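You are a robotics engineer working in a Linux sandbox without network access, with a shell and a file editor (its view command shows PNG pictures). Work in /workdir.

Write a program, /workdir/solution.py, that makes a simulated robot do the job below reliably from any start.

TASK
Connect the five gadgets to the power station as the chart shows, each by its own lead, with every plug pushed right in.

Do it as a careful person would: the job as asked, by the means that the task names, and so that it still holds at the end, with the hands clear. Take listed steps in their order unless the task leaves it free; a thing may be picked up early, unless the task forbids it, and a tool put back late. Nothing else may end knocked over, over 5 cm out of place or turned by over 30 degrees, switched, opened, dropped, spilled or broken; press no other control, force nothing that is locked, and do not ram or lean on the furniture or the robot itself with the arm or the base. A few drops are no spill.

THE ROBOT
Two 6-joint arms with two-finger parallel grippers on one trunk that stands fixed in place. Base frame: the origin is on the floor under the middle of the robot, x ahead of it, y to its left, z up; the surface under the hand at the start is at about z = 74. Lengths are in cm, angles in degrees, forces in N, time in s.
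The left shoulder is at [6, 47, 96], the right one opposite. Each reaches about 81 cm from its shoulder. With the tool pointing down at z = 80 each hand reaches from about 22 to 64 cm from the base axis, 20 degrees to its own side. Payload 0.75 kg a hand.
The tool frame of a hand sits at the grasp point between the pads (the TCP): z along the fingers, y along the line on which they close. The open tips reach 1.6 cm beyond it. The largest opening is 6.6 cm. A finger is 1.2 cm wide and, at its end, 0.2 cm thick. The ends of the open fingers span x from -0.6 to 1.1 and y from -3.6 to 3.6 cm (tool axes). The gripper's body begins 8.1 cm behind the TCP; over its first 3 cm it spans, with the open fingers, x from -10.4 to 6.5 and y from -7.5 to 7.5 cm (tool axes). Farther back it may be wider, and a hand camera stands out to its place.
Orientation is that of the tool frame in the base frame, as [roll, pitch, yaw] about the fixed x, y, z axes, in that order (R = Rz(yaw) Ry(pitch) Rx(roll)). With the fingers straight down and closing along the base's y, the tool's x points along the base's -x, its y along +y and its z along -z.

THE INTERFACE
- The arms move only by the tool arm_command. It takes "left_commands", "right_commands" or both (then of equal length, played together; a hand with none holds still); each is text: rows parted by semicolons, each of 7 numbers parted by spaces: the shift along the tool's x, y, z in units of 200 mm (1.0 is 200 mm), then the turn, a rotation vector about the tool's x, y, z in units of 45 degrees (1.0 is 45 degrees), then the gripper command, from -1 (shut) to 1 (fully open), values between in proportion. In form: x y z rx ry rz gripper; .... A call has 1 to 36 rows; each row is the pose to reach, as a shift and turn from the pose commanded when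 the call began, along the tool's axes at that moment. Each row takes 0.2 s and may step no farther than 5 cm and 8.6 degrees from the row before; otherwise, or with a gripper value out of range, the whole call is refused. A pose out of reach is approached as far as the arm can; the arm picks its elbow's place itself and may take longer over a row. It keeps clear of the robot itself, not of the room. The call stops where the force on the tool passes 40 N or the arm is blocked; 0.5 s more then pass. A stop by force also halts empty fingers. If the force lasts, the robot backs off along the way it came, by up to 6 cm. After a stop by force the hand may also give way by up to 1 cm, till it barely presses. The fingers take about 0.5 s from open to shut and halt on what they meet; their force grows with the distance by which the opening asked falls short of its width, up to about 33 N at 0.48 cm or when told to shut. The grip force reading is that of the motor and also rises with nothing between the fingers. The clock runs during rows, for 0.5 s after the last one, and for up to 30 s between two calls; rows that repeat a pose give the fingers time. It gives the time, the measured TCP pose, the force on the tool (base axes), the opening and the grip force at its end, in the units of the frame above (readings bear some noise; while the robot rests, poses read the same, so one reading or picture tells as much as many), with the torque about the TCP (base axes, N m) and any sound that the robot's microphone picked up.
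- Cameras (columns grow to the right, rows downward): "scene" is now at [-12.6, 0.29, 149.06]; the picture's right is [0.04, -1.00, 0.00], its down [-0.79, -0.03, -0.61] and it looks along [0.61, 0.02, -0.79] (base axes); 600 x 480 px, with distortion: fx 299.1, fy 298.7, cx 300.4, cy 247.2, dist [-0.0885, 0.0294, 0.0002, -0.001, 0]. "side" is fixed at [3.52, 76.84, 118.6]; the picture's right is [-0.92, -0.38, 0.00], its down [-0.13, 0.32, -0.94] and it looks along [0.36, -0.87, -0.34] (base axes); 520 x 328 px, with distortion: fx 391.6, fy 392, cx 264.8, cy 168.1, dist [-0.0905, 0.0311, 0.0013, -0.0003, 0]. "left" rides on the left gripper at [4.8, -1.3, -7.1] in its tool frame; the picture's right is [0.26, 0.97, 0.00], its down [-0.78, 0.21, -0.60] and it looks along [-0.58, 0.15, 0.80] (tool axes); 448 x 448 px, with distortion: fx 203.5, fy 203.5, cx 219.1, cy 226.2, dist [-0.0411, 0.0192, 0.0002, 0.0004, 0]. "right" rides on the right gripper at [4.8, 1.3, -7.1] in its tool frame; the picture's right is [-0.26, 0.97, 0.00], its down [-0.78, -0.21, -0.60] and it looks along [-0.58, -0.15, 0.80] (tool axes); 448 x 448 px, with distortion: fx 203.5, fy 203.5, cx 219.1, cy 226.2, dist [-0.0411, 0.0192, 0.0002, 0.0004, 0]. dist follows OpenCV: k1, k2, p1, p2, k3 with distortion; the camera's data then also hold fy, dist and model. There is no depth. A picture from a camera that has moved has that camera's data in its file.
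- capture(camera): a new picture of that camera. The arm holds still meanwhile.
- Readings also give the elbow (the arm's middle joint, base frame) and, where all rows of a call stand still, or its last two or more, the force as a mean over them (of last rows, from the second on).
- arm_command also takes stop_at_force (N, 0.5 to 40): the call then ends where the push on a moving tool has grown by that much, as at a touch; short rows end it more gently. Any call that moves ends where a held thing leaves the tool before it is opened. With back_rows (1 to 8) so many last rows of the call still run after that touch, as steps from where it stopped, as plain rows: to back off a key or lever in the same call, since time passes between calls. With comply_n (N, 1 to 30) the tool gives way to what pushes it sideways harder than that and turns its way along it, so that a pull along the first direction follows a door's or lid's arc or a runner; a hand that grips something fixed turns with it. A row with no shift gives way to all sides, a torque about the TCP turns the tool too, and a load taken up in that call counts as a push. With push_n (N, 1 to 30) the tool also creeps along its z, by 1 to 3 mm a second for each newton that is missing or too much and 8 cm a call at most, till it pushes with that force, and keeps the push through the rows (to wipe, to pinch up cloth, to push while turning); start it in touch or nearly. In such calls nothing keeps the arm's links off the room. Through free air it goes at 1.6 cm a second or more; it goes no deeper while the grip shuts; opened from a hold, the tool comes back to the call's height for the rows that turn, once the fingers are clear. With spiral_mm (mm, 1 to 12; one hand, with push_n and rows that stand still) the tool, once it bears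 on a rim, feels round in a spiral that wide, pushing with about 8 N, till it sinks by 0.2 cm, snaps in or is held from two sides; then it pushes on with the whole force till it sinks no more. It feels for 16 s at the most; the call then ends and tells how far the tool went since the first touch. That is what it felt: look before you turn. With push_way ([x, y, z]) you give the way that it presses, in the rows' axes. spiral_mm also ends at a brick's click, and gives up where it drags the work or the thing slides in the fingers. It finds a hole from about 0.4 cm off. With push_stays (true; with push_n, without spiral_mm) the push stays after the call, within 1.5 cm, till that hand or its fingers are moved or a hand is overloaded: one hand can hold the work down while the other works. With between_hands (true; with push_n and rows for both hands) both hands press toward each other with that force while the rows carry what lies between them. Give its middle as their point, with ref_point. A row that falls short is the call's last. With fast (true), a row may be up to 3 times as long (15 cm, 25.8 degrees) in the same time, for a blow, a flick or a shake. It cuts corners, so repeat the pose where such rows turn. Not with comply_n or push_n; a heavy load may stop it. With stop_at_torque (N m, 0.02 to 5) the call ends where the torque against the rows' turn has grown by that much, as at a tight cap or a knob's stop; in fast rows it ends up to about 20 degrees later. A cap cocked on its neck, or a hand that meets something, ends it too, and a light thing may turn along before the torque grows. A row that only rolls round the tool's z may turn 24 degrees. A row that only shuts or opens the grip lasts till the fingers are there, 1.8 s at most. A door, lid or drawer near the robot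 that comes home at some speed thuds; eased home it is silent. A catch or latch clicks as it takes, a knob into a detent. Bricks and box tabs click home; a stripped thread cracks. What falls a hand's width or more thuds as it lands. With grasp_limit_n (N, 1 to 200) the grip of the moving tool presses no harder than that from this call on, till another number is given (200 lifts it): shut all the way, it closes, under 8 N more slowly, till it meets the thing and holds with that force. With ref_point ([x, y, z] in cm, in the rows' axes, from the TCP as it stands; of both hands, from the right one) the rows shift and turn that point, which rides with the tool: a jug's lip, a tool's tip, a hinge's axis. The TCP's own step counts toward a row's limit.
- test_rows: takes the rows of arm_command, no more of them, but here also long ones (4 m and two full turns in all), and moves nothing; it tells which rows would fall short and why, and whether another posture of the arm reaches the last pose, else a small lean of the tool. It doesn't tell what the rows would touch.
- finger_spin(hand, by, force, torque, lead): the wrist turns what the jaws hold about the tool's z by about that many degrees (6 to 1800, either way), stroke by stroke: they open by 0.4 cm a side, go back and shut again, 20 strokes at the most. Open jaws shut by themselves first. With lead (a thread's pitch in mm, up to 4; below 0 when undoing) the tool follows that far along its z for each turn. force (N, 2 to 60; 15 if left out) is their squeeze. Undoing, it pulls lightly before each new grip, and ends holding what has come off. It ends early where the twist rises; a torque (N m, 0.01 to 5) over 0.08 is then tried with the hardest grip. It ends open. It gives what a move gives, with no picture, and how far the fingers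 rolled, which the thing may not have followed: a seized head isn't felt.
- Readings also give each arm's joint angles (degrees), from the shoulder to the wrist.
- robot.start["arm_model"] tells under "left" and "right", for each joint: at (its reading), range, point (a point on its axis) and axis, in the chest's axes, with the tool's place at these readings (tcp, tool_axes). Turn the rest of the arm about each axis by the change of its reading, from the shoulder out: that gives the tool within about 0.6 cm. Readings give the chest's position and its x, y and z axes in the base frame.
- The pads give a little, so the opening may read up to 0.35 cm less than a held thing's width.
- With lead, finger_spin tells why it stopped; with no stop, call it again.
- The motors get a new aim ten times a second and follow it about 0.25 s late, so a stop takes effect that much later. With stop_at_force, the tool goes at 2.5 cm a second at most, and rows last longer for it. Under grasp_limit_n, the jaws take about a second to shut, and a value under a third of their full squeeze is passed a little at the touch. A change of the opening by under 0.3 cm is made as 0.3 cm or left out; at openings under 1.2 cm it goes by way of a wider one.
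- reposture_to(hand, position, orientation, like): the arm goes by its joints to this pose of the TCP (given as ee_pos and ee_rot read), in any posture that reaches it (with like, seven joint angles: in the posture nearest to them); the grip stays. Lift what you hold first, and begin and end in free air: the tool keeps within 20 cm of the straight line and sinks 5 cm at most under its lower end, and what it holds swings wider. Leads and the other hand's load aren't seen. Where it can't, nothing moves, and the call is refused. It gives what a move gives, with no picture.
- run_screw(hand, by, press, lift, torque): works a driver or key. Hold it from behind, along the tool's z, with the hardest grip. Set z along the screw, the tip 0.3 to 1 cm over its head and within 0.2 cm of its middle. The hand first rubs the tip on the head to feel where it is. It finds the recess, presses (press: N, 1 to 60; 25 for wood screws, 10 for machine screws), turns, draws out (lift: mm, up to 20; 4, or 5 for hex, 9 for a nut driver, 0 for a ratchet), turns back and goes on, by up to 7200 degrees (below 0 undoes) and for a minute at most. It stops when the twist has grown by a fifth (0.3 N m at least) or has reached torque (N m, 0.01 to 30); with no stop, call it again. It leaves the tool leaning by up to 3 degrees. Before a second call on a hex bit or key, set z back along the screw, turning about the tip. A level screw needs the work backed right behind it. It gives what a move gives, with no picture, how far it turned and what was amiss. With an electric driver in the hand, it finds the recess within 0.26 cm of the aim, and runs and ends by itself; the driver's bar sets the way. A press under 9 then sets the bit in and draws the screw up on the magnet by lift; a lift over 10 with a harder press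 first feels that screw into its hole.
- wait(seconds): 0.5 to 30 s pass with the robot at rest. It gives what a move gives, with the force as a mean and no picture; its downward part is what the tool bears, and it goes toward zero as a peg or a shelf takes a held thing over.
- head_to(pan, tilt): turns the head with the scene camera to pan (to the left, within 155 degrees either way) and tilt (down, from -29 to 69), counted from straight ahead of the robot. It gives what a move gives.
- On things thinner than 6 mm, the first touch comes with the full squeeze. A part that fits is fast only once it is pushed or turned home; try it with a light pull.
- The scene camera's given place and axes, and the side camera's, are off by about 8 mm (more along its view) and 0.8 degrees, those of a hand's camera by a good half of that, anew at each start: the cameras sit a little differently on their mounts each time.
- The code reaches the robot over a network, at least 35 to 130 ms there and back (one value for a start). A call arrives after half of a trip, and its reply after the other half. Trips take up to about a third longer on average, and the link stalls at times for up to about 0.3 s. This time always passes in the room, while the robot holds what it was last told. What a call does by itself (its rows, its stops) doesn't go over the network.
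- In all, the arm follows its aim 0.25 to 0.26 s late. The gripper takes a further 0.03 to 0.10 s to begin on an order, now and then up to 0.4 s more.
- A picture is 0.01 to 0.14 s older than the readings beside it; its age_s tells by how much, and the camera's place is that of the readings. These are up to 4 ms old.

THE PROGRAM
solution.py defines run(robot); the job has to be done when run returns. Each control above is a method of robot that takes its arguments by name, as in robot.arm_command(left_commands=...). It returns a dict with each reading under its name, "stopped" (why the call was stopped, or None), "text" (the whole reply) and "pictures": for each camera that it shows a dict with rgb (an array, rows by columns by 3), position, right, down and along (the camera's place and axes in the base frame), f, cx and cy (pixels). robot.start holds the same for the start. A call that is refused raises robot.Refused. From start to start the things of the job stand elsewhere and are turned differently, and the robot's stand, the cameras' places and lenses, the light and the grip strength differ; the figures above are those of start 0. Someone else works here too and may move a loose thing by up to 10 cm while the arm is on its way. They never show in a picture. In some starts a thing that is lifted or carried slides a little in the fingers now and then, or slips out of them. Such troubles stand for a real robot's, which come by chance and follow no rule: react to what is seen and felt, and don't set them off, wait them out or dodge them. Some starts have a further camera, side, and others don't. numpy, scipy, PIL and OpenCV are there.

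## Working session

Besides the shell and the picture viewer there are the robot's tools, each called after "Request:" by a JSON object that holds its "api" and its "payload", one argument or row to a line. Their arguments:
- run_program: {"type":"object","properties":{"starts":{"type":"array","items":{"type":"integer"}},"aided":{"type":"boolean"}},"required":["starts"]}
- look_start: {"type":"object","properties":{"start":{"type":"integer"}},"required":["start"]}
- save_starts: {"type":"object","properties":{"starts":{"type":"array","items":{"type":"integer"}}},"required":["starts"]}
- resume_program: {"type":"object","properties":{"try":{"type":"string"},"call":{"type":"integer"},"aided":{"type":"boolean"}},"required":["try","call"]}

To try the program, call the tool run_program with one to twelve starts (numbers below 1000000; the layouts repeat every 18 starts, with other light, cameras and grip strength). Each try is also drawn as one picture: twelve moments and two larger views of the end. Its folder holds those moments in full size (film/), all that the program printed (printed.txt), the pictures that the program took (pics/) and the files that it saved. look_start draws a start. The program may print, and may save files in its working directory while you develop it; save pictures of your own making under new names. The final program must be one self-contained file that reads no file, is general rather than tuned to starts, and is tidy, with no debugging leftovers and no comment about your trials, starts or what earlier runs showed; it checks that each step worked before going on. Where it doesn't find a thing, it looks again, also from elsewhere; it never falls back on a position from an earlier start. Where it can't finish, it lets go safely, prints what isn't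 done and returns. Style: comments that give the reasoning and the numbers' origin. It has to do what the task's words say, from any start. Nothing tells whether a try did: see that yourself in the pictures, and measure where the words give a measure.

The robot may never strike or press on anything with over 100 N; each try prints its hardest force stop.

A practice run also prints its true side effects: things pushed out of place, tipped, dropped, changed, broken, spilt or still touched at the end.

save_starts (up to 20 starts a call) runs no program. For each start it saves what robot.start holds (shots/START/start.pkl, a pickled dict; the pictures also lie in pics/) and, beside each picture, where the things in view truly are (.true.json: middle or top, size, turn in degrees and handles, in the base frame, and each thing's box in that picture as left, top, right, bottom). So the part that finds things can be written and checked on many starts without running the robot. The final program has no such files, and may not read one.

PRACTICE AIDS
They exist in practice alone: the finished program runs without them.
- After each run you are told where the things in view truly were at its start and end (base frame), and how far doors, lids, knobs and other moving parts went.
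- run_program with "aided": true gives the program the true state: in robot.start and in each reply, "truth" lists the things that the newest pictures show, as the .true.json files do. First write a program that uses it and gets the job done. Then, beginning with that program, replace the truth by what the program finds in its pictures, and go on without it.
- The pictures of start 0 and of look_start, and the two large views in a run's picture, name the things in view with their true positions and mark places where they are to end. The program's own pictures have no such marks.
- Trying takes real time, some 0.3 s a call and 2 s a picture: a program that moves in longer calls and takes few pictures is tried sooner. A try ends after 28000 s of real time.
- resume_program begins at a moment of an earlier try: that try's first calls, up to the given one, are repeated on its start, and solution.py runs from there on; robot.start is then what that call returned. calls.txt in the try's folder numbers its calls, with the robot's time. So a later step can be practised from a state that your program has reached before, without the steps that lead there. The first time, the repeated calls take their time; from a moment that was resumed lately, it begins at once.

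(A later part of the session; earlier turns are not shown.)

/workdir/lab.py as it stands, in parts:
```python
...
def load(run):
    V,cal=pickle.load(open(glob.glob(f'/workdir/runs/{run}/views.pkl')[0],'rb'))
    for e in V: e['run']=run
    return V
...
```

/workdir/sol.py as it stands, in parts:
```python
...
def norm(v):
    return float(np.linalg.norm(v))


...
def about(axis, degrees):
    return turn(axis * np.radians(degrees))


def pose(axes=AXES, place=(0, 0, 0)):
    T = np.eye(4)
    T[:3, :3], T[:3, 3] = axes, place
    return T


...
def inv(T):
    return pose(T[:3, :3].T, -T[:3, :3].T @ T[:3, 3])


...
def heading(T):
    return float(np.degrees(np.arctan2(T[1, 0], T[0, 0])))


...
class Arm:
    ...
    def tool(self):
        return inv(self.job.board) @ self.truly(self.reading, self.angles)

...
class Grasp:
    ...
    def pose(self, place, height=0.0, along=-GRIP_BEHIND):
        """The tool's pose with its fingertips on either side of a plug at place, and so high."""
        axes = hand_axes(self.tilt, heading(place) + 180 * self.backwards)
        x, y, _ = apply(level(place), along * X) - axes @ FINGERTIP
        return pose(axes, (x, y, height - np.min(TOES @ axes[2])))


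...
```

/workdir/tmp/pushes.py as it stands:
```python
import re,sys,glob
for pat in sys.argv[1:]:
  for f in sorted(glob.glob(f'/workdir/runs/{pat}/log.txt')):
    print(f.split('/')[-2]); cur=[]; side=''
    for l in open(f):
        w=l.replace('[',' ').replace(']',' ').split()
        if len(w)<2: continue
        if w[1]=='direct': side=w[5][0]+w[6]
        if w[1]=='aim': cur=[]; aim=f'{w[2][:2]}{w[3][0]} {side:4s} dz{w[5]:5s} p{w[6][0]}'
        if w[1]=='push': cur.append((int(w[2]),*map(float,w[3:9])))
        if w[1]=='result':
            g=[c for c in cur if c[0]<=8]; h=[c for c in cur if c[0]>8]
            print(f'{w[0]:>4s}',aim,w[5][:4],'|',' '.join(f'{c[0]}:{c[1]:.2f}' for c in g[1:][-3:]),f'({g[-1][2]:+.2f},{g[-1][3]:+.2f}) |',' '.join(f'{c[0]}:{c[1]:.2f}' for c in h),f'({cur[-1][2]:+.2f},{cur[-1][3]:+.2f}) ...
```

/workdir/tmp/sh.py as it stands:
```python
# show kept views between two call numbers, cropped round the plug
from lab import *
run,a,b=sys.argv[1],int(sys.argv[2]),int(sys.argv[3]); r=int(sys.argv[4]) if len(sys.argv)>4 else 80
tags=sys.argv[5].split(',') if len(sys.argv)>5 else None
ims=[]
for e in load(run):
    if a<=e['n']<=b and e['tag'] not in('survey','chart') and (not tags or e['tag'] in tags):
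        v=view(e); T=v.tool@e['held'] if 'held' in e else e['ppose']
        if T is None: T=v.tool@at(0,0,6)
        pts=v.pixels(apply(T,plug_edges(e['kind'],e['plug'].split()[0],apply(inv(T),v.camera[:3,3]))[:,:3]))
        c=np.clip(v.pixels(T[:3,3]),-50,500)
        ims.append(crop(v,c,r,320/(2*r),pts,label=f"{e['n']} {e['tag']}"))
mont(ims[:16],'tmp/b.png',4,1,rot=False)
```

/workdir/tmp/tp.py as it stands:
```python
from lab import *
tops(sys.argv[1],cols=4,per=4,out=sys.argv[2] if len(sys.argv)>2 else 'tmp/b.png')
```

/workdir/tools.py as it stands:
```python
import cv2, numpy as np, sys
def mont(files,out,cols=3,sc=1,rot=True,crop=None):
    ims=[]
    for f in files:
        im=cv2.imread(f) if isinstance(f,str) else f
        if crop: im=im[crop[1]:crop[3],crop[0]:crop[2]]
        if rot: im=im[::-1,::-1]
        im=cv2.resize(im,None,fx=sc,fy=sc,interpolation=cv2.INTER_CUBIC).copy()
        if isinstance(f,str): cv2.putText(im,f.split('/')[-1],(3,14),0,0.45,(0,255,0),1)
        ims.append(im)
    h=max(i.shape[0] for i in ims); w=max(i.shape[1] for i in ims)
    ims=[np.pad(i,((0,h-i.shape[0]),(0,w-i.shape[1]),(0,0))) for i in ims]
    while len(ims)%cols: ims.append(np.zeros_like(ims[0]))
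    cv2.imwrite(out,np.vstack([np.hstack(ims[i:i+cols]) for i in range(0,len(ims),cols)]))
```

```bash
cd /workdir; grep -n "aim white wide" -B22 runs/024_start7/log.txt | cut -c1-130;  grep -n "aim yellow wide" -B28 runs/024_start7/log.txt | cut -c1-130
```

```text
935-[803] nudge [-0.06 -0.23 -0.27 -0.31  0.18 -0.18] [-0.09  0.07 -6.39  1.27  4.49 -2.9 ]
936-[804] nudge [ 0.13  0.56  0.6   0.76 -0.38  0.26] [-0.09  0.07 -7.39  1.38  5.26 -3.2 ]
937-[805] nudge [-0.13 -0.25 -0.44 -0.32  0.29  0.02] [-0.09  0.31 -7.09  1.45  5.04 -3.17]
938-[806] nudge [ 0.25  0.24  0.44  0.31 -0.19  0.13] [-0.09  0.31 -7.78  1.64  5.31 -3.71]
939-[807] socket 46 47 [ 0.1  -0.01 -0.13  0.17 -0.22  0.35] [0.05 0.02 0.02]
940-[807] held 16 23 29 2.06 [ 0.01 -0.01  0.   -0.01  0.   -0.27] err [ 0.08  0.09 -0.16] 0.2
941-[808] nudge [-0.28 -0.29 -0.48 -0.39  0.14 -0.37] [ 0.12  0.48 -7.3   1.35  5.3  -2.84]
942-[809] nudge [ 0.29  0.13  0.15  0.41 -0.12 -0.28] [-0.12  0.6  -7.63  1.49  5.23 -2.87]
943-[810] nudge [-0.31  0.09 -0.24 -0.3   0.17  0.46] [ 0.22  0.7  -7.67  1.49  5.29 -2.87]
944-[811] nudge [ 0.33  0.16  0.51  0.69 -0.4  -0.23] [-0.01  0.33 -7.98  1.49  5.29 -2.63]
945-[812] nudge [-0.2  -0.23 -0.2  -0.47 -0.05  0.18] [ 0.15  0.57 -7.56  1.18  5.33 -2.65]
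946-[813] nudge [ 0.08  0.21  0.5   0.24 -0.05 -0.27] [ 0.15  0.57 -8.47  1.61  6.05 -2.79]
947-[814] nudge [-0.15 -0.23 -0.36 -0.39  0.35  0.23] [ 0.14  0.77 -8.12  1.6   5.82 -3.04]
948-[815] nudge [-0.05 -0.2  -0.16 -0.03  0.06  0.33] [ 0.1   0.33 -7.13  1.42  5.13 -2.93]
949-[816] nudge [ 0.28  0.09  0.11  0.06 -0.13 -0.26] [-0.12  0.46 -7.47  1.51  5.36 -3.11]
950-[817] nudge [-0.29 -0.19 -0.19 -0.13  0.37  0.05] [ 0.    0.07 -6.69  1.51  5.08 -3.  ]
951-[818] nudge [ 0.33  0.07  0.02  0.24 -0.11  0.13] [-0.32  0.36 -7.05  1.54  4.87 -3.41]
952-[819] nudge [-0.23 -0.21 -0.13 -0.56  0.14 -0.18] [-0.11  0.15 -6.7   1.48  5.36 -3.16]
953-[820] nudge [ 0.05  0.06 -0.08  0.24 -0.03  0.05] [-0.14  0.2  -6.69  1.48  4.82 -3.04]
954-[821] nudge [-0.08  0.04 -0.03  0.16 -0.24  0.11] [-0.    0.12 -6.44  1.11  4.57 -2.69]
955-[822] nudge [-0.14 -0.25 -0.14 -0.4   0.42 -0.58] [-0.03  0.18 -6.45  1.53  5.34 -2.58]
956-[823] nudge [ 0.08  0.09  0.05  0.16 -0.24  0.32] [ 0.01  0.14 -6.42  1.15  4.79 -2.63]
957:[824] aim white wide plug 0 -0.06 [ 8.05 -0.81  2.92] 1.59 err [ 0.09  0.09 -0.2 ] 0.2
795-[671] nudge [-0.28  0.37 -0.29  0.39  0.26  0.34] [ 0.2  -0.33  0.75 -0.13 -0.04  0.43]
796-[672] nudge [ 0.35 -0.4   0.47 -0.4  -0.42 -0.35] [ 0.2  -0.33 -0.38  0.01  0.3  -0.13]
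797-[673] socket 24 26 [-0.64 -0.38 -0.1   0.18 -0.18  2.63] [0.05 0.02 0.03]
798-[673] held 31 32 38 0.35 [ 0.   -0.01  0.   -0.01 -0.06 -0.02] err [ 0.15  0.22 -0.17] 0.4
799-[674] nudge [ 0.01  0.36 -0.49  0.49  0.15  0.25] [ 0.05 -0.19  0.13 -0.43  0.06  0.28]
800-[675] nudge [ 0.1  -0.19  0.42 -0.34 -0.03 -0.04] [ 0.01 -0.4  -0.47  0.    0.47 -0.15]
801-[676] nudge [-0.17  0.17 -0.36  0.21  0.22 -0.12] [ 0.01 -0.01  0.09 -0.07  0.07 -0.1 ]
802-[677] nudge [ 0.23 -0.21  0.38 -0.26 -0.3   0.47] [ 0.01 -0.01 -0.78 -0.07  0.6   0.31]
803-[678] nudge [-0.17  0.22 -0.26  0.1   0.13 -0.05] [-0.08 -0.22  0.15 -0.07 -0.03  0.17]
804-[679] nudge [ 0.03 -0.1   0.33 -0.17 -0.19 -0.21] [ 0.03 -0.54 -0.17 -0.07  0.25  0.02]
805-[680] nudge [-0.16  0.09 -0.09  0.08  0.05 -0.06] [ 0.09 -0.54  0.4  -0.07 -0.03  0.22]
806-[681] nudge [-0.04  0.05 -0.14  0.18  0.06 -0.14] [ 0.09 -0.46  0.4  -0.07 -0.02  0.18]
807-[682] nudge [ 0.36 -0.22  0.28 -0.06 -0.39  0.42] [ 0.05 -0.03 -0.82 -0.2   0.69  0.53]
808-[683] nudge [-0.14  0.31 -0.44  0.4   0.42 -0.07] [ 0.05 -0.02 -0.21 -0.11  0.45  0.29]
809-[684] nudge [ 0.11 -0.23  0.37 -0.53 -0.33 -0.1 ] [ 0.05 -0.3  -0.5  -0.07  0.34  0.26]
810-[685] nudge [-0.25  0.29 -0.2   0.59  0.24 -0.12] [ 0.05 -0.17  0.18 -0.3   0.46  0.26]
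811-[686] nudge [-0.03  0.11 -0.25  0.2   0.32 -0.12] [ 0.01 -0.14  0.15 -0.03  0.33  0.03]
812-[687] nudge [ 0.13 -0.06  0.08 -0.37 -0.19 -0.17] [-0.06 -0.32  0.22 -0.09 -0.1  -0.06]
813-[688] nudge [-0.1   0.05  0.02  0.18 -0.04  0.27] [ 0.08 -0.35  0.27 -0.36  0.29  0.48]
814-[689] nudge [ 0.01 -0.14  0.05 -0.11  0.03 -0.2 ] [ 0.08 -0.28  0.01 -0.09  0.25  0.05]
815-[690] nudge [ 0.23 -0.18  0.22 -0.34 -0.41  0.25] [ 0.04 -0.11 -0.55 -0.2   0.31  0.36]
816-[691] nudge [-0.18  0.45 -0.37  0.58  0.54  0.18] [ 0.04 -0.11  0.11 -0.13  0.31  0.29]
817-[692] nudge [ 0.26 -0.42  0.29 -0.42 -0.53 -0.47] [ 0.18 -0.11 -0.75 -0.13  0.31  0.02]
818-[693] nudge [-0.19  0.37 -0.45  0.38  0.34  0.32] [ 0.04 -0.11  0.09 -0.2  -0.07  0.39]
819-[694] nudge [-0.15  0.07 -0.18  0.19  0.14  0.28] [ 0.26 -0.19  0.09 -0.28  0.    0.79]
820-[695] nudge [ 0.02  0.09 -0.03  0.09  0.14  0.25] [ 0.17 -0.21  0.13 -0.28  0.15  0.79]
821-[696] nudge [ 0.04  0.11 -0.02 -0.1   0.03 -0.  ] [ 0.04 -0.34  0.39 -0.25 -0.13  0.62]
822-[697] nudge [ 0.03  0.05  0.02 -0.01  0.14 -0.28] [-0.05 -0.34  0.29 -0.07 -0.03  0.12]
823:[698] aim yellow wide plug 0 -0.06 [7.31 6.42 3.02] 1.59 err [ 0.18  0.2  -0.12] -0.0
```

```bash
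cd /workdir; grep -n "def nudge" -B32 -A32 runs/024_start7/solution.py | cut -c1-150; sed -n '/^def run/,$p' runs/026_start5/solution.py; sed -n '/^def run/,$p' runs/025_start5/solution.py | head -40; sed -n 568,580p runs/027_start7/calls.txt | cut -c1-250
```

```text
620-            last = command
621-        path += [last] * rest
622-        self.parked = False
623-        for first in range(0, len(path), 36):
624-            part = path[first:first + 36]
625-            rows = [step_to(np.eye(4), inv(self.command) @ T) for T in part]
626-            text = ';'.join(' '.join(f'{v:.5f}' for v in (*r[:3] / 20, *r[3:] * 4 / np.pi, grip))
627-                            for r in rows)
628-            reply = self.job.call('arm_command', **{f'{self.side}_commands': text}, **options)
629-            self.take_readings(reply)
630-            self.command = part[-1]
631-            if reply['stopped'] or 'out of reach' in reply['text']:
632-                short = step_to(self.reading, self.command)
633-                self.command = self.reading     # the robot goes on from where the tool got to
634-                if reply['stopped'] or norm(short[:3]) > 3 or norm(short[3:]) > 0.1:
635-                    return False
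636-        return True
637-
638-    def move(self, *targets, **how):
639-        """Goes through true poses in free air; the tool may come to rest 1 cm off."""
640-        if not self.send([self.reading_for(T) for T in targets], **how):
641-            raise Setback(f'the {self.side} arm was stopped on its way')
642-        self.update_sag()
643-
644-    def stepped(self, command, step):
645-        """A command with a step added that is given in the board's axes."""
646-        R = self.job.board[:3, :3]
647-        return moved(command, np.r_[R @ step[:3], R @ step[3:]])
648-
649-    def shift(self, step, **how):
650-        return self.send([self.command_for(step)], **how)
651-
652:    def nudge(self, target, gain=1.0, **how):
653-        """Moves on by what is still missing, which takes out sag and friction."""
654-        before = self.reading
655-        if not self.shift(step_to(self.tool(), target) * gain, **how):
656-            raise Setback(f'the {self.side} arm met something')
657-        self.update_sag(before)
658-        self.job.note('nudge', step_to(self.tool(), target) * (1, 1, 1, 57, 57, 57), self.sag)
659-
660-    def reach(self, target, within=0.15):
661-        for _ in range(4):
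662-            self.nudge(target)
663-            if norm(step_to(self.tool(), target)[:3]) < within:
664-                break
665-
666-    def toe_height(self):
667-        return apply(self.tool(), TOES)[:, 2].min()
668-
669-    def set_opening(self, opening, **options):
670-        self.send([], opening, rest=3, **options)
671-
672-    def touch_down(self):
673-        """Presses the fingertips on the board with 9 N. Returns the height that this reads as."""
674-        down = self.command_for(by(0, 0, -max(self.toe_height(), 0.3)))
675-        if not self.send([self.stepped(down, self.give(FINGERTIP, -9 * Z))], pace=0.4, rest=3):
676-            raise Setback(f'the {self.side} hand met something on the board')
677-        return self.toe_height()
678-
679-    def raised(self, tool):
680-        return self.within_reach(at(0, 0, max(CARRY_HEIGHT - tool[2, 3], 0)) @ tool, LONGEST_REACH)
681-
682-    def park(self):
683-        """Out to its own side, clear of the other arm and of the head's view."""
684-        if not self.parked:
def run(robot):
    global FRICTION
    job=Job(Rec(robot)); job.board=np.eye(4); out=[]; rng=np.random.default_rng(1)
    for arm in job.arms: arm.park()
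    V={'none':((1e-3,)*6,3),'sh':((1e-3,1.15,1e-3,1e-3,1e-3,1e-3),3),'sh+el':((1e-3,1.15,.35,1e-3,1e-3,1e-3),3),'sh+el slow':((1e-3,1.15,.35,1e-3,1e-3,1e-3),0.4),'all slow':((.12,1.15,.35,.1,.17,.14),0.4)}
    for arm,P,tilt in ((job.arms[0],(50,1,86),35),(job.arms[0],(53,25,86),18),(job.arms[1],(50,-8,86),25),(job.arms[1],(35,-12,84),15)):
        job.other(arm).park()
        for name,(f,pace) in V.items():
            FRICTION=np.array(f); arm.sag=np.array([0,-0.6,0,0,0,0.])
            T=pose(hand_axes(tilt),np.array(P)+rng.normal(size=3)*0.3); r=[]
            arm.move(at(-8,6*arm.sign,6)@T,at(0,0,4.5)@T,opening=3); arm.move(at(0,0,3)@T)
            for h in (2,1.3,0.7,0.25):
                arm.nudge(at(0,0,h)@T,pace=pace); r.append(step_to(arm.tool(),at(0,0,h)@T))
            arm.move(at(-6.5,0,3)@T); arm.move(at(-5.5,0,1.2)@T)
            for s in (4.2,4.2,2.8,2.8,1.6,1.6,1.2,.9,.65,.4,.15):
                arm.nudge(at(-s,0,0)@T,np.array([1,.7,.7,.7,.7,.7]) if s<1 else 1,pace=pace); r.append(step_to(arm.tool(),at(-s,0,0)@T))
            out.append((name,P,np.array(r)))
    pickle.dump(out,open('fric.pkl','wb'))
def run(robot):
    job=Job(Rec(robot)); job.board=np.eye(4); out=[]; rng=np.random.default_rng(1)
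    for arm in job.arms: arm.park()
    for arm,P,tilt in ((job.arms[0],(46,3,88),30),(job.arms[1],(50,-25,88),15),(job.arms[1],(33,-10,84),15)):
        job.other(arm).park()
        T=pose(hand_axes(tilt),P); arm.send([T],3,pace=4)
        J=arm.jacobian(arm.angles); e=np.zeros(6)
        for k in range(70):
            before=arm.reading; lag0=arm.turns(arm.reading,arm.command)
            e=rng.normal(size=6)*(0.4,1.2,0.8,0.4,0.6,0.5)
            if k%7==6: 
                arm.send([],rest=3)
            else: arm.send([moved(T,J@e)])
            out.append((arm.side,P,lag0,arm.turns(before,arm.command),arm.turns(before,arm.reading),arm.angles.copy(),arm.force,k%7==6))
    pickle.dump(out,open('fric.pkl','wb'))
568 781.5 s arm_command
569 782.5 s arm_command
570 783.6 s arm_command
571 784.6 s arm_command
572 785.6 s arm_command
573 786.6 s arm_command
574 787.7 s arm_command
575 788.7 s arm_command
576 789.7 s arm_command
577 790.8 s arm_command
578 791.9 s arm_command
579 793.0 s arm_command
580 794.0 s arm_command
```

```bash
cd /workdir; python3 - <<'E'
import glob,re,numpy as np
np.set_printoptions(precision=2,suppress=True,linewidth=170)
for f in sorted(glob.glob(f'runs/027_*/log.txt')):
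    seq=[];who='';on=False;nh=0
    for l in open(f):
        w=l.split()
        if w[1]=='direct': who=w[2][0]+w[3][0]+w[5][0]+w[6]; nh=0
        if w[1]=='held':
            nh+=1
            if nh==1: seq=[]
            else: seq.append(None)
        if w[1]=='nudge': seq.append(np.array(re.findall(r'-?\d+\.\d*',l),float))
        if w[1]=='aim' and nh==4:
            nh=9
            k=max(i for i,s in enumerate(seq) if s is None)+1
            j=k
            while np.linalg.norm(seq[j][:3])>=0.12 and j<k+5: j+=1
            s=seq[:j+5]
            bad=np.abs(s[-1][1:3]).max()>=0.1
            print(f[9:16],w[0],who,'BAD' if bad else '   ',' '.join('|' if x is None else f'{x[1]*100:.0f},{x[2]*100:.0f}' for x in s))
E
python3 tmp/pushes.py '027*' | grep -v home | cut -c1-150
```

```text
start1/ [137] pwl37     1,-5 | 14,2 | 1,-3 | 8,8 -2,-3 -9,2 1,-1 -8,3 4,-4
start1/ [187] rsr22     3,11 | -8,-12 | -7,6 | -0,-4 6,1 -7,0 -0,-4 2,4
start1/ [261] rwl15     -1,-1 | 14,-1 | -0,-2 | -2,-1 2,3 4,-5 1,-2 3,2
start1/ [340] bwl15 BAD -2,0 | 8,-4 6,-0 | -5,2 | -7,-3 -12,3 -12,2 4,2 22,2
start1/ [416] bsr15 BAD -2,-12 -2,-8 -6,-7 1,17 | -3,8 -0,4 | -3,-1 | 2,2 -9,1 2,-3 -7,5 15,8
start1/ [500] ywl15     1,-0 | 17,-5 | 10,9 | -5,-6 -3,0 3,-2 -0,-1 -6,-2
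start1/ [551] ysl15     0,1 | -0,4 | 1,1 | -2,-6 -15,-4 2,8 9,-2 6,2
start1/ [627] wwl31     -4,-4 | 18,-6 | -3,4 | -7,0 6,5 11,-2 -7,2 7,-5
start1/ [835] wwl32     -9,-14 -7,-1 | 13,3 5,3 | 14,-13 | -9,6 -6,6 -5,8 16,-11 3,6 -2,-3 -2,-1
start1/ [1031] wwl31     -1,-2 | -2,-6 | 21,-1 10,3 | -2,-9 -0,-16 -2,-5 -0,4 -8,23 6,6 -4,6 -2,-3
start1/ [1206] wsl15 BAD -7,6 | 10,1 | -3,-9 | 11,6 6,6 -3,19 -7,22 -8,24 -7,24 -2,7 12,-67 7,-51 3,-16
start1/ [1394] wsl17     -9,2 | 13,-3 | -8,-5 | 4,8 -4,1 1,3 7,-8 -1,-2
start1/ [1445] psr15     -8,-4 | -6,2 | -2,4 | -1,0 7,-2 7,4 -8,-3 -3,-4
start15 [138] pwr15     1,16 | -17,1 | -4,9 | -1,3 -3,-2 -6,5 18,-4 8,-6
start15 [207] rsr15 BAD -3,-11 | -20,2 | 4,6 | -4,2 -2,3 -7,-2 -4,5 0,11
start15 [281] rwl28     -6,2 | 7,-3 | 12,13 | -6,4 1,-2 -8,-5 3,4 3,-0
start15 [385] bwr22     8,6 | -24,-9 -1,4 | 7,1 | 7,8 -15,3 -7,8 22,14 5,7 -1,11 -1,5 -20,-42 -2,-18 -5,-5
start15 [445] bsr15     -13,-3 | -16,1 -11,2 | 15,-5 17,-5 9,4 | 1,9 -23,-11 -13,-11 3,13 20,13 16,17 -10,-23 -14,-7 -18,-2 -5,3
start15 [496] ywl31     3,-1 | -4,2 | 13,1 | -10,-2 -0,-5 2,9 2,1 3,7
start15 [549] ysl15     10,3 | -2,-10 | -2,0 | 2,5 -4,10 7,1 0,7 -3,3
start15 [607] wwr15     -10,17 | -17,-13 -7,-13 10,9 | -3,2 | 10,7 3,-1 2,-3 6,29 12,18 -6,17 -10,2 -20,-38 -1,-27 -6,-3
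start15 [708] wsl15     12,2 | 5,4 | -10,3 | 5,1 -7,9 4,-5 0,-1 0,7
start15 [965] psr15 BAD -2,4 | -20,-6 1,-7 4,-3 | 3,13 -1,-2 | -9,5 -1,8 12,6 3,9 -11,-4
start6/ [136] pwl36     -6,-6 | 10,7 | 12,13 | -3,-4 -1,-6 -1,-4 1,5 -5,-3
start6/ [188] rsr17     -4,3 | -6,-2 | -18,-1 | 6,-1 -2,9 0,16 10,-3 -3,-1
start6/ [263] rwl15     -1,-1 | 10,-5 | 9,1 | 2,-1 15,-0 -1,1 -2,7 0,2
start6/ [336] bwl15     5,16 | 14,-2 | 2,-5 | 8,5 16,-4 -5,2 -2,-0 1,-3
start6/ [410] bsr15 BAD 7,1 | -12,10 14,14 | -21,-17 -11,-7 | 4,4 -5,-6 -5,-2 -0,7 11,1 10,1
start6/ [473] bsr15     -15,1 | -5,-2 1,1 16,29 18,35 -2,26 -4,20 | -28,-96 -8,-14 | -2,5 -2,14 10,4 6,-9 -3,-3
start6/ [524] ywl15     8,14 | 15,2 | 8,-6 | 2,-10 15,-7 1,-7 -2,-8 -8,-1
start6/ [577] ysl15     -12,-6 | 17,-6 12,-4 | -13,10 -9,1 | 13,-0 -0,1 3,-2 8,-6 9,2 4,-2
start6/ [1316] bwl15 BAD 4,7 | 14,2 | 14,-3 | -6,9 2,-2 -1,15 -11,16 2,-19
start6/ [1440] bwl15     -2,-19 | 13,-10 11,-3 | 3,13 -3,4 | 2,-13 -0,-6 -6,25 -10,7 1,-7 6,5
start6/ [1565] bwl15     21,-16 5,-12 -10,-8 | -11,24 -0,11 | 4,4 | 4,-3 5,-2 1,2 7,2 -5,-4
start6/ [1695] psr15     7,8 | -18,-7 -2,2 | 2,-1 | 11,7 7,2 -0,0 -2,16 -4,19 -2,21 6,-2 -8,-39 -3,-15 -4,-8
start7/ [139] rsr15     -2,8 | -20,-8 -14,-9 -1,-1 | 18,17 -7,-1 | 0,1 5,9 -15,2 -9,-7 3,-2
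start7/ [191] rwl23     2,3 | 15,-3 | -14,-10 | 2,1 -2,-2 2,4 -2,4 -2,-2
start7/ [290] bwl15     -2,-7 | 12,7 | -3,-14 | 3,1 -15,8 9,3 -6,2 0,3
start7/ [387] bsr15 BAD -9,24 -14,20 -4,30 20,42 17,37 22,33 | -28,-80 -28,-93 -14,-24 0,-9 | 18,35 4,16 | -8,-12 -1,-8 3,12 6,11 4,25 -2,25 -0,16 -6,-32 -8,-46 -5,-12
start7/ [472] ywl15     -1,-8 | 1,1 | -14,1 | 9,-4 9,5 -1,5 -1,13 -8,4
start7/ [523] ysl15     5,3 | -2,-12 | -13,5 | -1,1 -2,6 6,-7 1,5 5,0
start7/ [592] wwr27 BAD 13,9 | -9,5 | -15,8 | -2,5 1,-8 -5,-2 -2,11 -12,7
start7/ [791] wwr28     -23,3 -14,23 17,29 5,30 6,31 11,40 | -7,-52 -23,-81 -1,-7 | 17,2 | -5,-1 -8,-0 -5,-4 -2,-2 1,-2 0,10 -5,-2 -3,-4
start7/ [1017] wsl32     -1,8 | 5,-4 | -14,-3 | -6,1 4,1 16,5 8,3 -8,-3
start7/ [1115] pwr15     4,3 | -7,6 | -2,5 | -13,-12 2,10 7,9 0,-3 -2,0 -2,-5
start7/ [1166] psr15     -10,-1 | -10,-5 | 7,-1 | 1,4 -4,-0 -1,2 -2,1 1,-1
start8/ [165] rsr15     1,10 | -21,-8 -19,-7 3,3 | 14,6 10,5 | -9,1 -5,-4 1,0 5,3 3,3
start8/ [239] rwl15     0,-5 | 14,10 | 1,-4 | -3,-0 3,5 9,-2 2,-5 2,8
start8/ [332] bwl15 BAD 3,-9 | 4,9 | 13,3 | 4,-6 -8,1 -3,-3 -5,5 11,-2
start8/ [454] bsr15     -10,-2 | -14,-0 | 11,6 | -11,0 1,5 -8,-1 -13,-2 -2,-4
start8/ [504] ywl15     -5,-5 | 18,2 | 6,-4 | -3,8 6,-1 5,3 -9,-3 -5,3
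start8/ [555] ysl15     2,5 | 11,-7 4,-6 | -2,-2 | -2,2 -2,5 -2,0 2,3 -6,-5
start8/ [610] wwr15     -3,1 | -19,3 -2,11 | 6,-8 | -10,-4 -2,-7 13,-2 8,6 -6,8 -16,-1 -4,2 -7,0
start8/ [708] wsl15     -5,3 | 12,5 | 6,-3 | -2,-3 -2,2 5,2 -5,-1 6,3
start8/ [763] pwr15     -1,-6 | -23,15 5,15 | -2,-25 12,7 | 3,4 -16,-10 -6,-1 -1,-0 -3,6
start8/ [813] psr15     -7,8 | -4,2 | -15,3 | 7,-1 10,5 -7,-5 1,-2 -2,0
start9/ [177] rsr15 BAD -4,-4 | -5,2 | -12,-0 | 9,9 8,13 14,13 -5,0 -13,-2 -10,2 11,7 0,-30 -1,-10 -3,-10
start9/ [269] rwl15     -7,3 | 13,-6 | 5,4 | 6,-3 10,-0 -4,1 -9,4 3,-6
start9/ [366] bwr15     -1,5 | -7,3 | -3,2 | 2,4 -5,1 2,3 -1,-3 -1,-0
start9/ [423] bsr15     -11,3 | -11,4 -11,1 -1,24 3,26 16,30 14,29 | -6,-49 -10,-54 3,-12 | -4,4 -4,-0 2,0 -0,4 1,-0
start9/ [478] ywl17     -2,8 | 10,-1 | -8,-3 | -0,4 -6,5 3,11 5,12 4,15 -1,17 -14,14 4,-45 3,-34 4,-0
start9/ [528] ysl15     8,-0 | 6,-1 | -1,1 | 3,1 -1,-0 -0,1 3,1 4,1
start9/ [579] wwr15     3,1 | -10,-1 | -4,3 | 4,5 -5,-1 0,4 -1,-5 0,0
start9/ [669] wsl15 BAD -1,0 | 4,6 | 9,-1 | 4,-3 -3,-8 -4,0 0,5 11,3
start9/ [862] pwr15     3,-1 | -19,-1 | 7,7 | -6,-4 5,5 -3,-0 1,-3 1,6
start9/ [917] psr15     -9,4 | -7,1 -5,1 -4,2 4,11 | 2,-16 -0,-3 | 6,2 2,6 -5,2 -6,-7 4,-2 1,2
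027_start1
 419 bls r15  dz0     p- miss |  (+0.21,+0.68) |  (+0.21,+0.68)
 637 whw l31  dz0     p- miss | 4:0.19 6:0.20 8:0.20 (-0.04,-0.06) | 15:0.18 18:0.22 (-0.08,-0.10)
 671 whw l31  dz0     p0 miss |  (-0.34,+1.34) |  (-0.34,+1.34)
 711 whw l31  dz0     p- miss | 4:0.22 6:0.23 8:0.22 (-0.10,+0.02) | 15:0.24 18:0.25 (-0.08,-0.02)
 747 whw l31  dz0.14  p- miss |  (-0.50,+1.34) |  (-0.50,+1.34)
 781 whw l31  dz-0.14 p- miss |  (-0.43,+1.32) |  (-0.43,+1.32)
 845 whw l32  dz0     p- miss | 4:0.24 6:0.25 8:0.24 (-0.09,+0.04) | 15:0.23 18:0.25 (-0.11,-0.01)
 880 whw l32  dz0     p0 miss |  (-0.21,+1.15) |  (-0.21,+1.15)
 919 whw l32  dz0     p- miss | 4:0.25 6:0.26 8:0.26 (-0.21,+0.09) | 15:0.25 18:0.27 (-0.22,+0.04)
 953 whw l32  dz0.14  p- miss |  (-0.24,+1.16) |  (-0.24,+1.16)
 977 whw l32  dz-0.14 p- miss | 4:0.27 6:0.27 8:0.30 (-0.01,-0.08) | 15:0.29 18:0.29 (-0.05,-0.14)
1041 whw l31  dz0     p- miss | 4:0.22 6:0.21 8:0.22 (-0.06,+0.03) | 15:0.22 18:0.25 (-0.10,-0.01)
1072 whw l31  dz0     p0 miss |  (-0.21,+1.14) |  (-0.21,+1.14)
1209 whs l15  dz0     p- miss |  (-0.15,+0.79) |  (-0.15,+0.79)
1244 whs l15  dz0     p0 miss |  (-0.11,+0.73) |  (-0.11,+0.73)
1278 whs l15  dz0     p- miss |  (-0.12,+0.93) |  (-0.12,+0.93)
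1311 whs l15  dz0.14  p- miss |  (-0.20,+1.31) |  (-0.20,+1.31)
1345 whs l15  dz-0.14 p- miss |  (-0.06,+0.79) |  (-0.06,+0.79)
027_start15
 719 whs l15  dz0     p- stuc | 4:0.42 6:0.43 8:0.45 (-0.08,-0.02) | 15:0.47 18:0.51 21:0.50 (-0.68,+1.26)
 724 whs l15  dz0     p- stuc | 6:0.43 8:0.45 0:0.94 (-0.77,+1.24) | 15:0.47 18:0.51 21:0.50 (-0.77,+1.24)
 968 pus r15  dz0     p- miss |  (+0.10,+0.53) |  (+0.10,+0.53)
1005 pus r15  dz0     p0 miss |  (+0.16,+0.67) |  (+0.16,+0.67)
1037 pus r15  dz0     p- miss |  (+0.10,+0.58) |  (+0.10,+0.58)
027_start6
 413 bls r15  dz0     p- stuc |  (+0.15,+1.09) |  (+0.15,+1.09)
 418 bls r15  dz0     p- stuc | 0:0.38 (+0.20,+1.05) |  (+0.20,+1.05)
027_start7
 390 bls r15  dz0     p- miss |  (+0.21,+0.91) |  (+0.21,+0.91)
 595 whw r27  dz0     p- miss |  (+0.31,+1.03) |  (+0.31,+1.03)
 632 whw r27  dz0     p0 miss |  (+0.36,+1.06) |  (+0.36,+1.06)
 661 whw r27  dz0     p- miss | 4:-0.04 6:-0.03 8:-0.03 (+0.13,-0.03) | 15:-0.04 18:-0.01 (+0.12,-0.03)
 698 whw r27  dz0.14  p- miss |  (+0.25,+0.82) |  (+0.25,+0.82)
 732 whw r27  dz-0.14 p- miss |  (+0.17,+0.87) |  (+0.17,+0.87)
 800 whw r28  dz0     p- miss | 4:-0.06 6:-0.05 8:-0.04 (+0.13,-0.13) | 15:-0.05 18:-0.03 (+0.08,-0.14)
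 837 whw r28  dz0     p0 miss |  (+0.25,+1.07) |  (+0.25,+1.07)
 877 whw r28  dz0     p- miss | 4:-0.04 6:-0.03 8:-0.02 (+0.22,+0.23) | 15:-0.03 18:-0.02 (+0.23,+0.06)
 913 whw r28  dz0.14  p- miss |  (+0.50,+1.10) |  (+0.50,+1.10)
027_start8
 335 blw l15  dz0     p- miss |  (-0.26,+0.74) |  (-0.26,+0.74)
 370 blw l15  dz0     p0 miss |  (-0.33,+1.19) |  (-0.33,+1.19)
 619 whw r15  dz0     p- miss | 4:-0.03 6:-0.02 8:-0.02 (+0.11,-0.07) | 15:-0.01 18:0.03 (+0.02,-0.17)
027_start9
 180 res r15  dz0     p- miss |  (+0.19,+0.79) |  (+0.19,+0.79)
 672 whs l15  dz0     p- miss |  (-0.16,+0.37) |  (-0.16,+0.37)
 705 whs l15  dz0     p0 miss |  (-0.25,+0.84) |  (-0.25,+0.84)
 739 whs l15  dz0     p- miss |  (-0.21,+0.65) |  (-0.21,+0.65)
 772 whs l15  dz0.14  p- miss |  (-0.23,+1.21) |  (-0.23,+1.21)
```

```bash
cd /workdir; python3 - <<'E'
import glob,re,numpy as np
np.set_printoptions(precision=2,suppress=True,linewidth=170)
for f in sorted(glob.glob(f'runs/027_*/log.txt')+glob.glob(f'runs/024_*/log.txt')):
    rows={'l':[],'r':[]}; nh=9
    for l in open(f):
        w=l.split()
        if w[1]=='direct': who=w[2][0]+w[3][0]; side=w[5][0]; nh=0; tot=np.zeros(6); ag=0
        if w[1]=='held' and nh<4:
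            v=np.array(re.findall(r'-?\d+\.\d*',l[l.index('[',3):]),float)
            nh+=1; 
            if nh>1 or True: tot+=v[:6]
            ag+=int(w[2])/int(w[4])/4
        if w[1]=='aim' and nh==4:
            nh=9; rows[side].append(f'{who} {tot[0]*100:+.0f},{(tot[1]+np.radians(tot[5])*2.2)*100:+.0f} a{ag*100:.0f}')
    print(f[5:16]); 
    for s in 'lr': print('   ',s,' | '.join(rows[s]))
E
```

```text
024_start0/
    l rw +22,+24 a51 | bw +20,+9 a82 | yw +30,-3 a67 | ys +8,+12 a75 | ws +16,+32 a56
    r rs +3,+1 a67 | bs +21,+5 a59 | ww +9,-2 a43 | pw +16,+13 a58 | ps +14,-6 a65
024_start1/
    l pw +48,+5 a22 | rw +24,+14 a65 | bw +15,-6 a67 | yw +11,-9 a67 | ys +8,+9 a59 | ww -4,+5 a49 | ws +1,-24 a62
    r rs +12,+1 a58 | ps +3,-15 a51
024_start12
    l rw +4,-0 a75 | ys +22,+3 a72 | yw +5,-19 a43 | ws -1,+8 a67
    r pw +20,-11 a62 | rs +3,-2 a71 | bw +10,+15 a63 | bs +15,-16 a70 | ww +20,-15 a62 | ps -4,-14 a66
024_start5/
    l rw +8,+6 a74 | yw +29,-4 a68 | ys +13,+22 a68 | ws +17,-0 a65
    r pw +38,-9 a60 | rs -1,+3 a87 | bw +3,+7 a52 | bs +1,+3 a73 | ww +18,-9 a59 | ps -4,+0 a72
024_start6/
    l pw +27,+5 a35 | rw +32,+27 a48 | bw +23,-1 a76 | yw +15,-1 a75 | yw +22,+0 a81 | ys +7,+11 a64 | ww +10,+33 a51
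    r rs +3,+4 a81 | bs +7,+16 a77 | ps +22,-5 a71
024_start7/
    l pw +26,+2 a52 | rw +15,+11 a73 | bw +29,-3 a77 | yw +13,-4 a79 | ys +6,+7 a73 | ws +27,-26 a63
    r rs +0,-1 a71 | ww +4,-8 a46 | bs +0,-4 a67 | ps +1,-8 a64
027_start1/
    l pw +46,-1 a30 | rw +17,+5 a64 | bw +9,+0 a66 | yw +20,-9 a61 | ys +10,+11 a45 | ww +43,+7 a45 | ww +42,+9 a44 | ww +41,+9 a48 | ws +12,-29 a59 | ws -3,-30 a61
    r rs +10,+2 a69 | bs +19,-11 a70 | ps +3,-7 a51
027_start15
    l rw -5,-1 a61 | yw +27,+4 a52 | ys +7,+11 a69 | ws +11,-5 a67
    r pw +39,-15 a59 | rs +4,-3 a56 | bw +16,+11 a26 | bs +8,-12 a58 | ww +15,-9 a68 | ps +4,-10 a56
027_start6/
    l pw +26,+11 a19 | rw +15,+8 a67 | bw +11,+4 a71 | yw +14,-2 a75 | ys +12,+26 a69 | bw +2,-2 a67 | bw +18,+14 a68 | bw +13,+10 a71
    r rs +10,+2 a64 | bs +5,-3 a70 | bs +3,-1 a67 | ps -4,+10 a68
027_start7/
    l rw +35,-22 a59 | bw +8,+4 a81 | yw +31,-0 a68 | ys +5,+12 a69 | ws +38,+11 a57
    r rs +8,-1 a71 | bs +14,+5 a52 | ww +15,-11 a59 | ww +0,-10 a60 | pw +2,+4 a69 | ps +15,+2 a61
027_start8/
    l rw +10,+5 a68 | bw +3,-3 a70 | yw -2,-9 a59 | ys +4,-1 a62 | ws +0,+4 a53
    r rs +3,+5 a62 | bs +21,+6 a57 | ww +20,-6 a52 | pw +15,+4 a44 | ps +25,-21 a62
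027_start9/
    l rw +7,+4 a67 | yw +12,+2 a71 | ys -3,+2 a67 | ws -4,+5 a67
    r rs +10,+2 a68 | bw +27,+0 a70 | bs +28,+7 a59 | ww +11,-6 a58 | pw +16,+4 a56 | ps +14,-9 a68
```

```bash
cd /workdir; cat > tmp/yaw.py <<'E'
from lab import *
import os
for f in sorted(glob.glob('runs/027_*')+glob.glob('runs/024_*')):
    V=load(os.path.basename(f)); rows={'left':[],'right':[]}; prev=None
    for e in V:
        if e['tag']=='aim' and prev=='held' and e['plug'] in e['truth']:
            t=e['truth'][e['plug']]; T=inv(e['tboard'])@pose(about(Z,t['yaw']+90),t['centre']); tool=e['view']['tool']
            ty=np.degrees(np.arctan2(-tool[0,1],tool[1,1])); H=tool@e['held']
            w=lambda a:(a+90)%180-90
            rows[e['side']].append(f"{e['plug'][0]}{e['plug'].split()[1][0]} v{w(heading(H)-ty):+.1f} t{w(heading(T)-ty):+.1f} y{e['held'][1,3]*100:+.0f}")
        prev=e['tag']
    print(f[5:])
    for s in rows: print('  ',s[0],' | '.join(rows[s]))
E
./py tmp/yaw.py
```

```text
024_start0
   l rw v+0.3 t+0.9 y+2 | bw v-0.3 t+0.2 y+0 | yw v-0.1 t+0.6 y-2 | ys v-0.2 t+0.2 y-3 | ws v+0.1 t+0.3 y+6
   r rs v-0.0 t+0.3 y+1 | bs v+1.1 t+0.4 y+5 | ww v-1.4 t-0.1 y+3 | pw v+0.1 t+0.3 y+2 | ps v+0.1 t+0.3 y+3
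024_start1
   l pw v+0.2 t-0.4 y+10 | rw v-0.4 t-0.1 y+0 | bw v-0.8 t+0.3 y-2 | yw v-1.2 t-0.4 y-4 | ys v-0.2 t-0.0 y-1 | ww v+0.8 t-0.0 y+7 | ws v-0.0 t-0.8 y+6
   r rs v-0.3 t-0.4 y+2 | ps v-0.5 t-0.1 y+0
024_start12
   l rw v-0.3 t+0.3 y-1 | ys v-0.5 t-0.1 y-2 | yw v+1.4 t-0.9 y+10 | ws v+0.4 t-0.4 y+4
   r pw v-0.9 t+0.1 y-2 | rs v-0.4 t-0.0 y-0 | bw v+0.2 t+0.4 y+4 | bs v-0.6 t+0.6 y-0 | ww v-1.4 t-0.4 y-4 | ps v-0.4 t+0.3 y-3
024_start5
   l rw v-0.3 t+0.4 y-1 | yw v-0.9 t+0.1 y-2 | ys v+0.4 t+0.6 y-0 | ws v-0.0 t+0.2 y+4
   r pw v-0.2 t+0.8 y-1 | rs v+0.1 t+0.4 y+4 | bw v+0.5 t+0.8 y-2 | bs v+0.5 t+0.5 y+1 | ww v-1.2 t+0.2 y-4 | ps v+0.0 t+0.6 y+0
024_start6
   l pw v+0.9 t-0.2 y+5 | rw v+0.1 t+1.2 y-1 | bw v-0.4 t+0.3 y-1 | yw v-0.2 t+0.6 y+0 | yw v+0.1 t+0.6 y-0 | ys v+0.5 t+0.7 y+0 | ww v+0.3 t+0.9 y+5
   r rs v+0.4 t+1.1 y+2 | bs v+0.5 t+1.1 y+1 | ps v+0.3 t+0.6 y+3
024_start7
   l pw v+0.6 t-0.6 y+2 | rw v-0.3 t-0.5 y+2 | bw v-0.6 t-0.8 y-1 | yw v-0.5 t-0.4 y-2 | ys v-0.3 t-0.4 y-3 | ws v+0.0 t-0.9 y+3
   r rs v+0.1 t-0.6 y-1 | ww v-1.2 t-0.3 y-3 | bs v+0.5 t-0.2 y-3 | ps v-0.4 t-0.1 y-2
027_start1
   l pw v-0.1 t-0.6 y+7 | rw v-1.1 t+0.0 y+2 | bw v-0.7 t-0.7 y-1 | yw v-1.2 t-0.6 y-4 | ys v-0.2 t-0.1 y+2 | ww v+1.4 t-0.7 y+9 | ww v+1.4 t-0.6 y+11 | ww v+1.5 t-0.5 y+10 | ws v+0.7 t-0.3 y+5 | ws v+1.0 t-0.7 y+4
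   r rs v+0.4 t-0.2 y+0 | bs v-0.0 t-0.0 y+0 | ps v-0.6 t-0.4 y+1
027_start15
   l rw v-0.0 t-0.3 y-1 | yw v+0.7 t-0.3 y+1 | ys v+0.1 t-0.1 y-1 | ws v+0.2 t-0.4 y+8
   r pw v-1.0 t-0.0 y-3 | rs v-0.4 t+0.2 y-1 | bw v-0.0 t+0.4 y-2 | bs v-0.2 t+0.2 y-2 | ww v-1.0 t+0.1 y-5 | ps v-0.2 t+0.3 y-2
027_start6
   l pw v+1.2 t+0.0 y+8 | rw v+0.1 t+0.3 y+0 | bw v-0.4 t+0.6 y-1 | yw v+0.0 t+1.0 y-1 | ys v+0.4 t+1.0 y+1 | bw v-0.3 t+0.3 y-1 | bw v-0.4 t+0.6 y+3 | bw v-0.4 t+0.8 y+1
   r rs v+0.3 t+0.3 y+1 | bs v+0.3 t+0.5 y+2 | bs v+0.3 t+1.0 y+1 | ps v-0.1 t+1.1 y+3
027_start7
   l rw v-0.4 t-0.5 y-3 | bw v-0.4 t+0.3 y-1 | yw v-0.1 t-0.4 y-1 | ys v+0.1 t+0.1 y+0 | ws v+0.8 t-0.8 y+6
   r rs v-0.1 t+0.0 y-0 | bs v+0.7 t+0.9 y+1 | ww v-1.7 t-0.3 y-5 | ww v-1.5 t-0.6 y-5 | pw v+0.1 t-0.2 y-1 | ps v-0.1 t-0.1 y+1
027_start8
   l rw v-0.3 t+0.1 y-0 | bw v-0.9 t+0.3 y-1 | yw v-1.0 t+0.8 y-4 | ys v-0.2 t+0.6 y-2 | ws v+0.3 t+0.6 y+6
   r rs v+0.5 t+1.2 y+4 | bs v+0.7 t+0.4 y+4 | ww v-1.3 t+0.8 y-1 | pw v-0.4 t+0.3 y+0 | ps v-0.2 t+0.2 y+1
027_start9
   l rw v-0.1 t-0.1 y-0 | yw v-0.0 t-0.7 y+1 | ys v+0.2 t+0.4 y+2 | ws v+0.9 t-0.4 y+6
   r rs v+0.0 t-0.2 y+2 | bw v+0.0 t-0.4 y-0 | bs v+0.7 t-0.1 y+2 | ww v-0.9 t+0.1 y-3 | pw v+0.1 t+0.4 y+0 | ps v+0.2 t+0.6 y+1
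```

```bash
cd /workdir; grep inspect runs/027_*/log.txt | awk '{print $1,$3,$4,$6,$7,$8}' | sed 's/runs.027_//; s/.log.txt//' | paste - - - - | cut -c1-200; ./py tmp/sh.py 027_start1 1440 1600 70 inspect; ./py tmp/tp.py 027_start6 tmp/a.png
```

```text
start1:[1461] red wide 39 51 0.3	start1:[1464] red small 34 40 -0.1	start1:[1467] yellow wide 20 51 0.11	start1:[1469] yellow small 45 49 -0.05
start1:[1471] black wide 8 51 -1.13	start1:[1474] black small 22 42 -0.02	start1:[1477] white wide 26 42 0.14	start1:[1479] white small 35 43 0.01
start1:[1482] purple wide 23 48 0.06	start1:[1484] purple small 42 49 -0.09	start15:[1078] red wide 12 51 -1.08	start15:[1081] red small 33 42 -0.08
start15:[1083] yellow wide 36 49 -0.02	start15:[1086] yellow small 42 51 -0.06	start15:[1089] black wide 28 51 0.06	start15:[1091] black small 30 42 0.01
start15:[1093] white wide 38 44 0.03	start15:[1095] purple wide 31 50 0.04	start15:[1097] purple small 43 49 -0.14	start6:[699] red wide 18 51 0.24
start6:[702] red small 29 40 -0.06	start6:[705] yellow wide 31 51 -0.0	start6:[707] yellow small 43 49 -0.06	start6:[709] black wide 9 51 0.02
start6:[712] black small 19 42 -0.01	start6:[714] purple wide 30 50 0.03	start6:[746] red wide 13 51 0.24	start6:[749] red small 38 42 -0.1
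start6:[752] yellow wide 2 52 0.88	start6:[754] yellow small 40 49 -0.08	start6:[757] black small 24 42 -0.01	start6:[759] purple wide 27 49 0.01
start6:[1387] red small 36 42 -0.1	start6:[1390] yellow small 45 49 -0.03	start6:[1392] black wide 9 51 0.05	start6:[1395] black small 20 42 -0.03
start6:[1397] purple wide 24 50 0.04	start6:[1511] red small 35 40 -0.13	start6:[1514] yellow small 44 49 -0.05	start6:[1516] black wide 8 51 0.04
start6:[1519] black small 24 42 -0.04	start6:[1521] purple wide 31 51 0.01	start6:[1892] red small 32 42 -0.12	start6:[1895] yellow small 41 49 -0.08
start6:[1897] black wide 12 51 -1.2	start6:[1900] black small 23 42 -0.01	start6:[1902] purple wide 26 49 0.01	start6:[1904] purple small 37 50 -0.18
start7:[1182] red wide 20 52 0.33	start7:[1185] red small 23 42 0.07	start7:[1188] yellow wide 33 51 -0.02	start7:[1190] yellow small 44 50 -0.05
start7:[1192] black wide 38 51 0.03	start7:[1195] black small 22 42 0.07	start7:[1198] white wide 26 44 0.1	start7:[1200] white small 40 44 0.02
start7:[1203] purple wide 41 51 -0.01	start7:[1205] purple small 41 50 -0.08	start8:[829] red wide 39 52 0.17	start8:[832] red small 27 42 0.04
start8:[836] yellow wide 24 51 -0.02	start8:[838] yellow small 44 50 -0.07	start8:[840] black wide 33 51 0.06	start8:[843] black small 19 42 0.01
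start8:[845] white wide 22 44 0.13	start8:[848] white small 34 45 -0.03	start8:[851] purple wide 28 51 0.04	start8:[853] purple small 49 49 -0.09
start9:[933] red wide 39 51 0.16	start9:[936] red small 29 42 -0.04	start9:[939] yellow wide 38 51 -0.06	start9:[941] yellow small 45 49 -0.07
start9:[944] black wide 44 51 -0.04	start9:[946] black small 27 42 0.01	start9:[948] white wide 35 44 0.05	start9:[951] white small 41 44 0.03
start9:[954] purple wide 36 51 0.03	start9:[956] purple small 45 50 -0.05		
```

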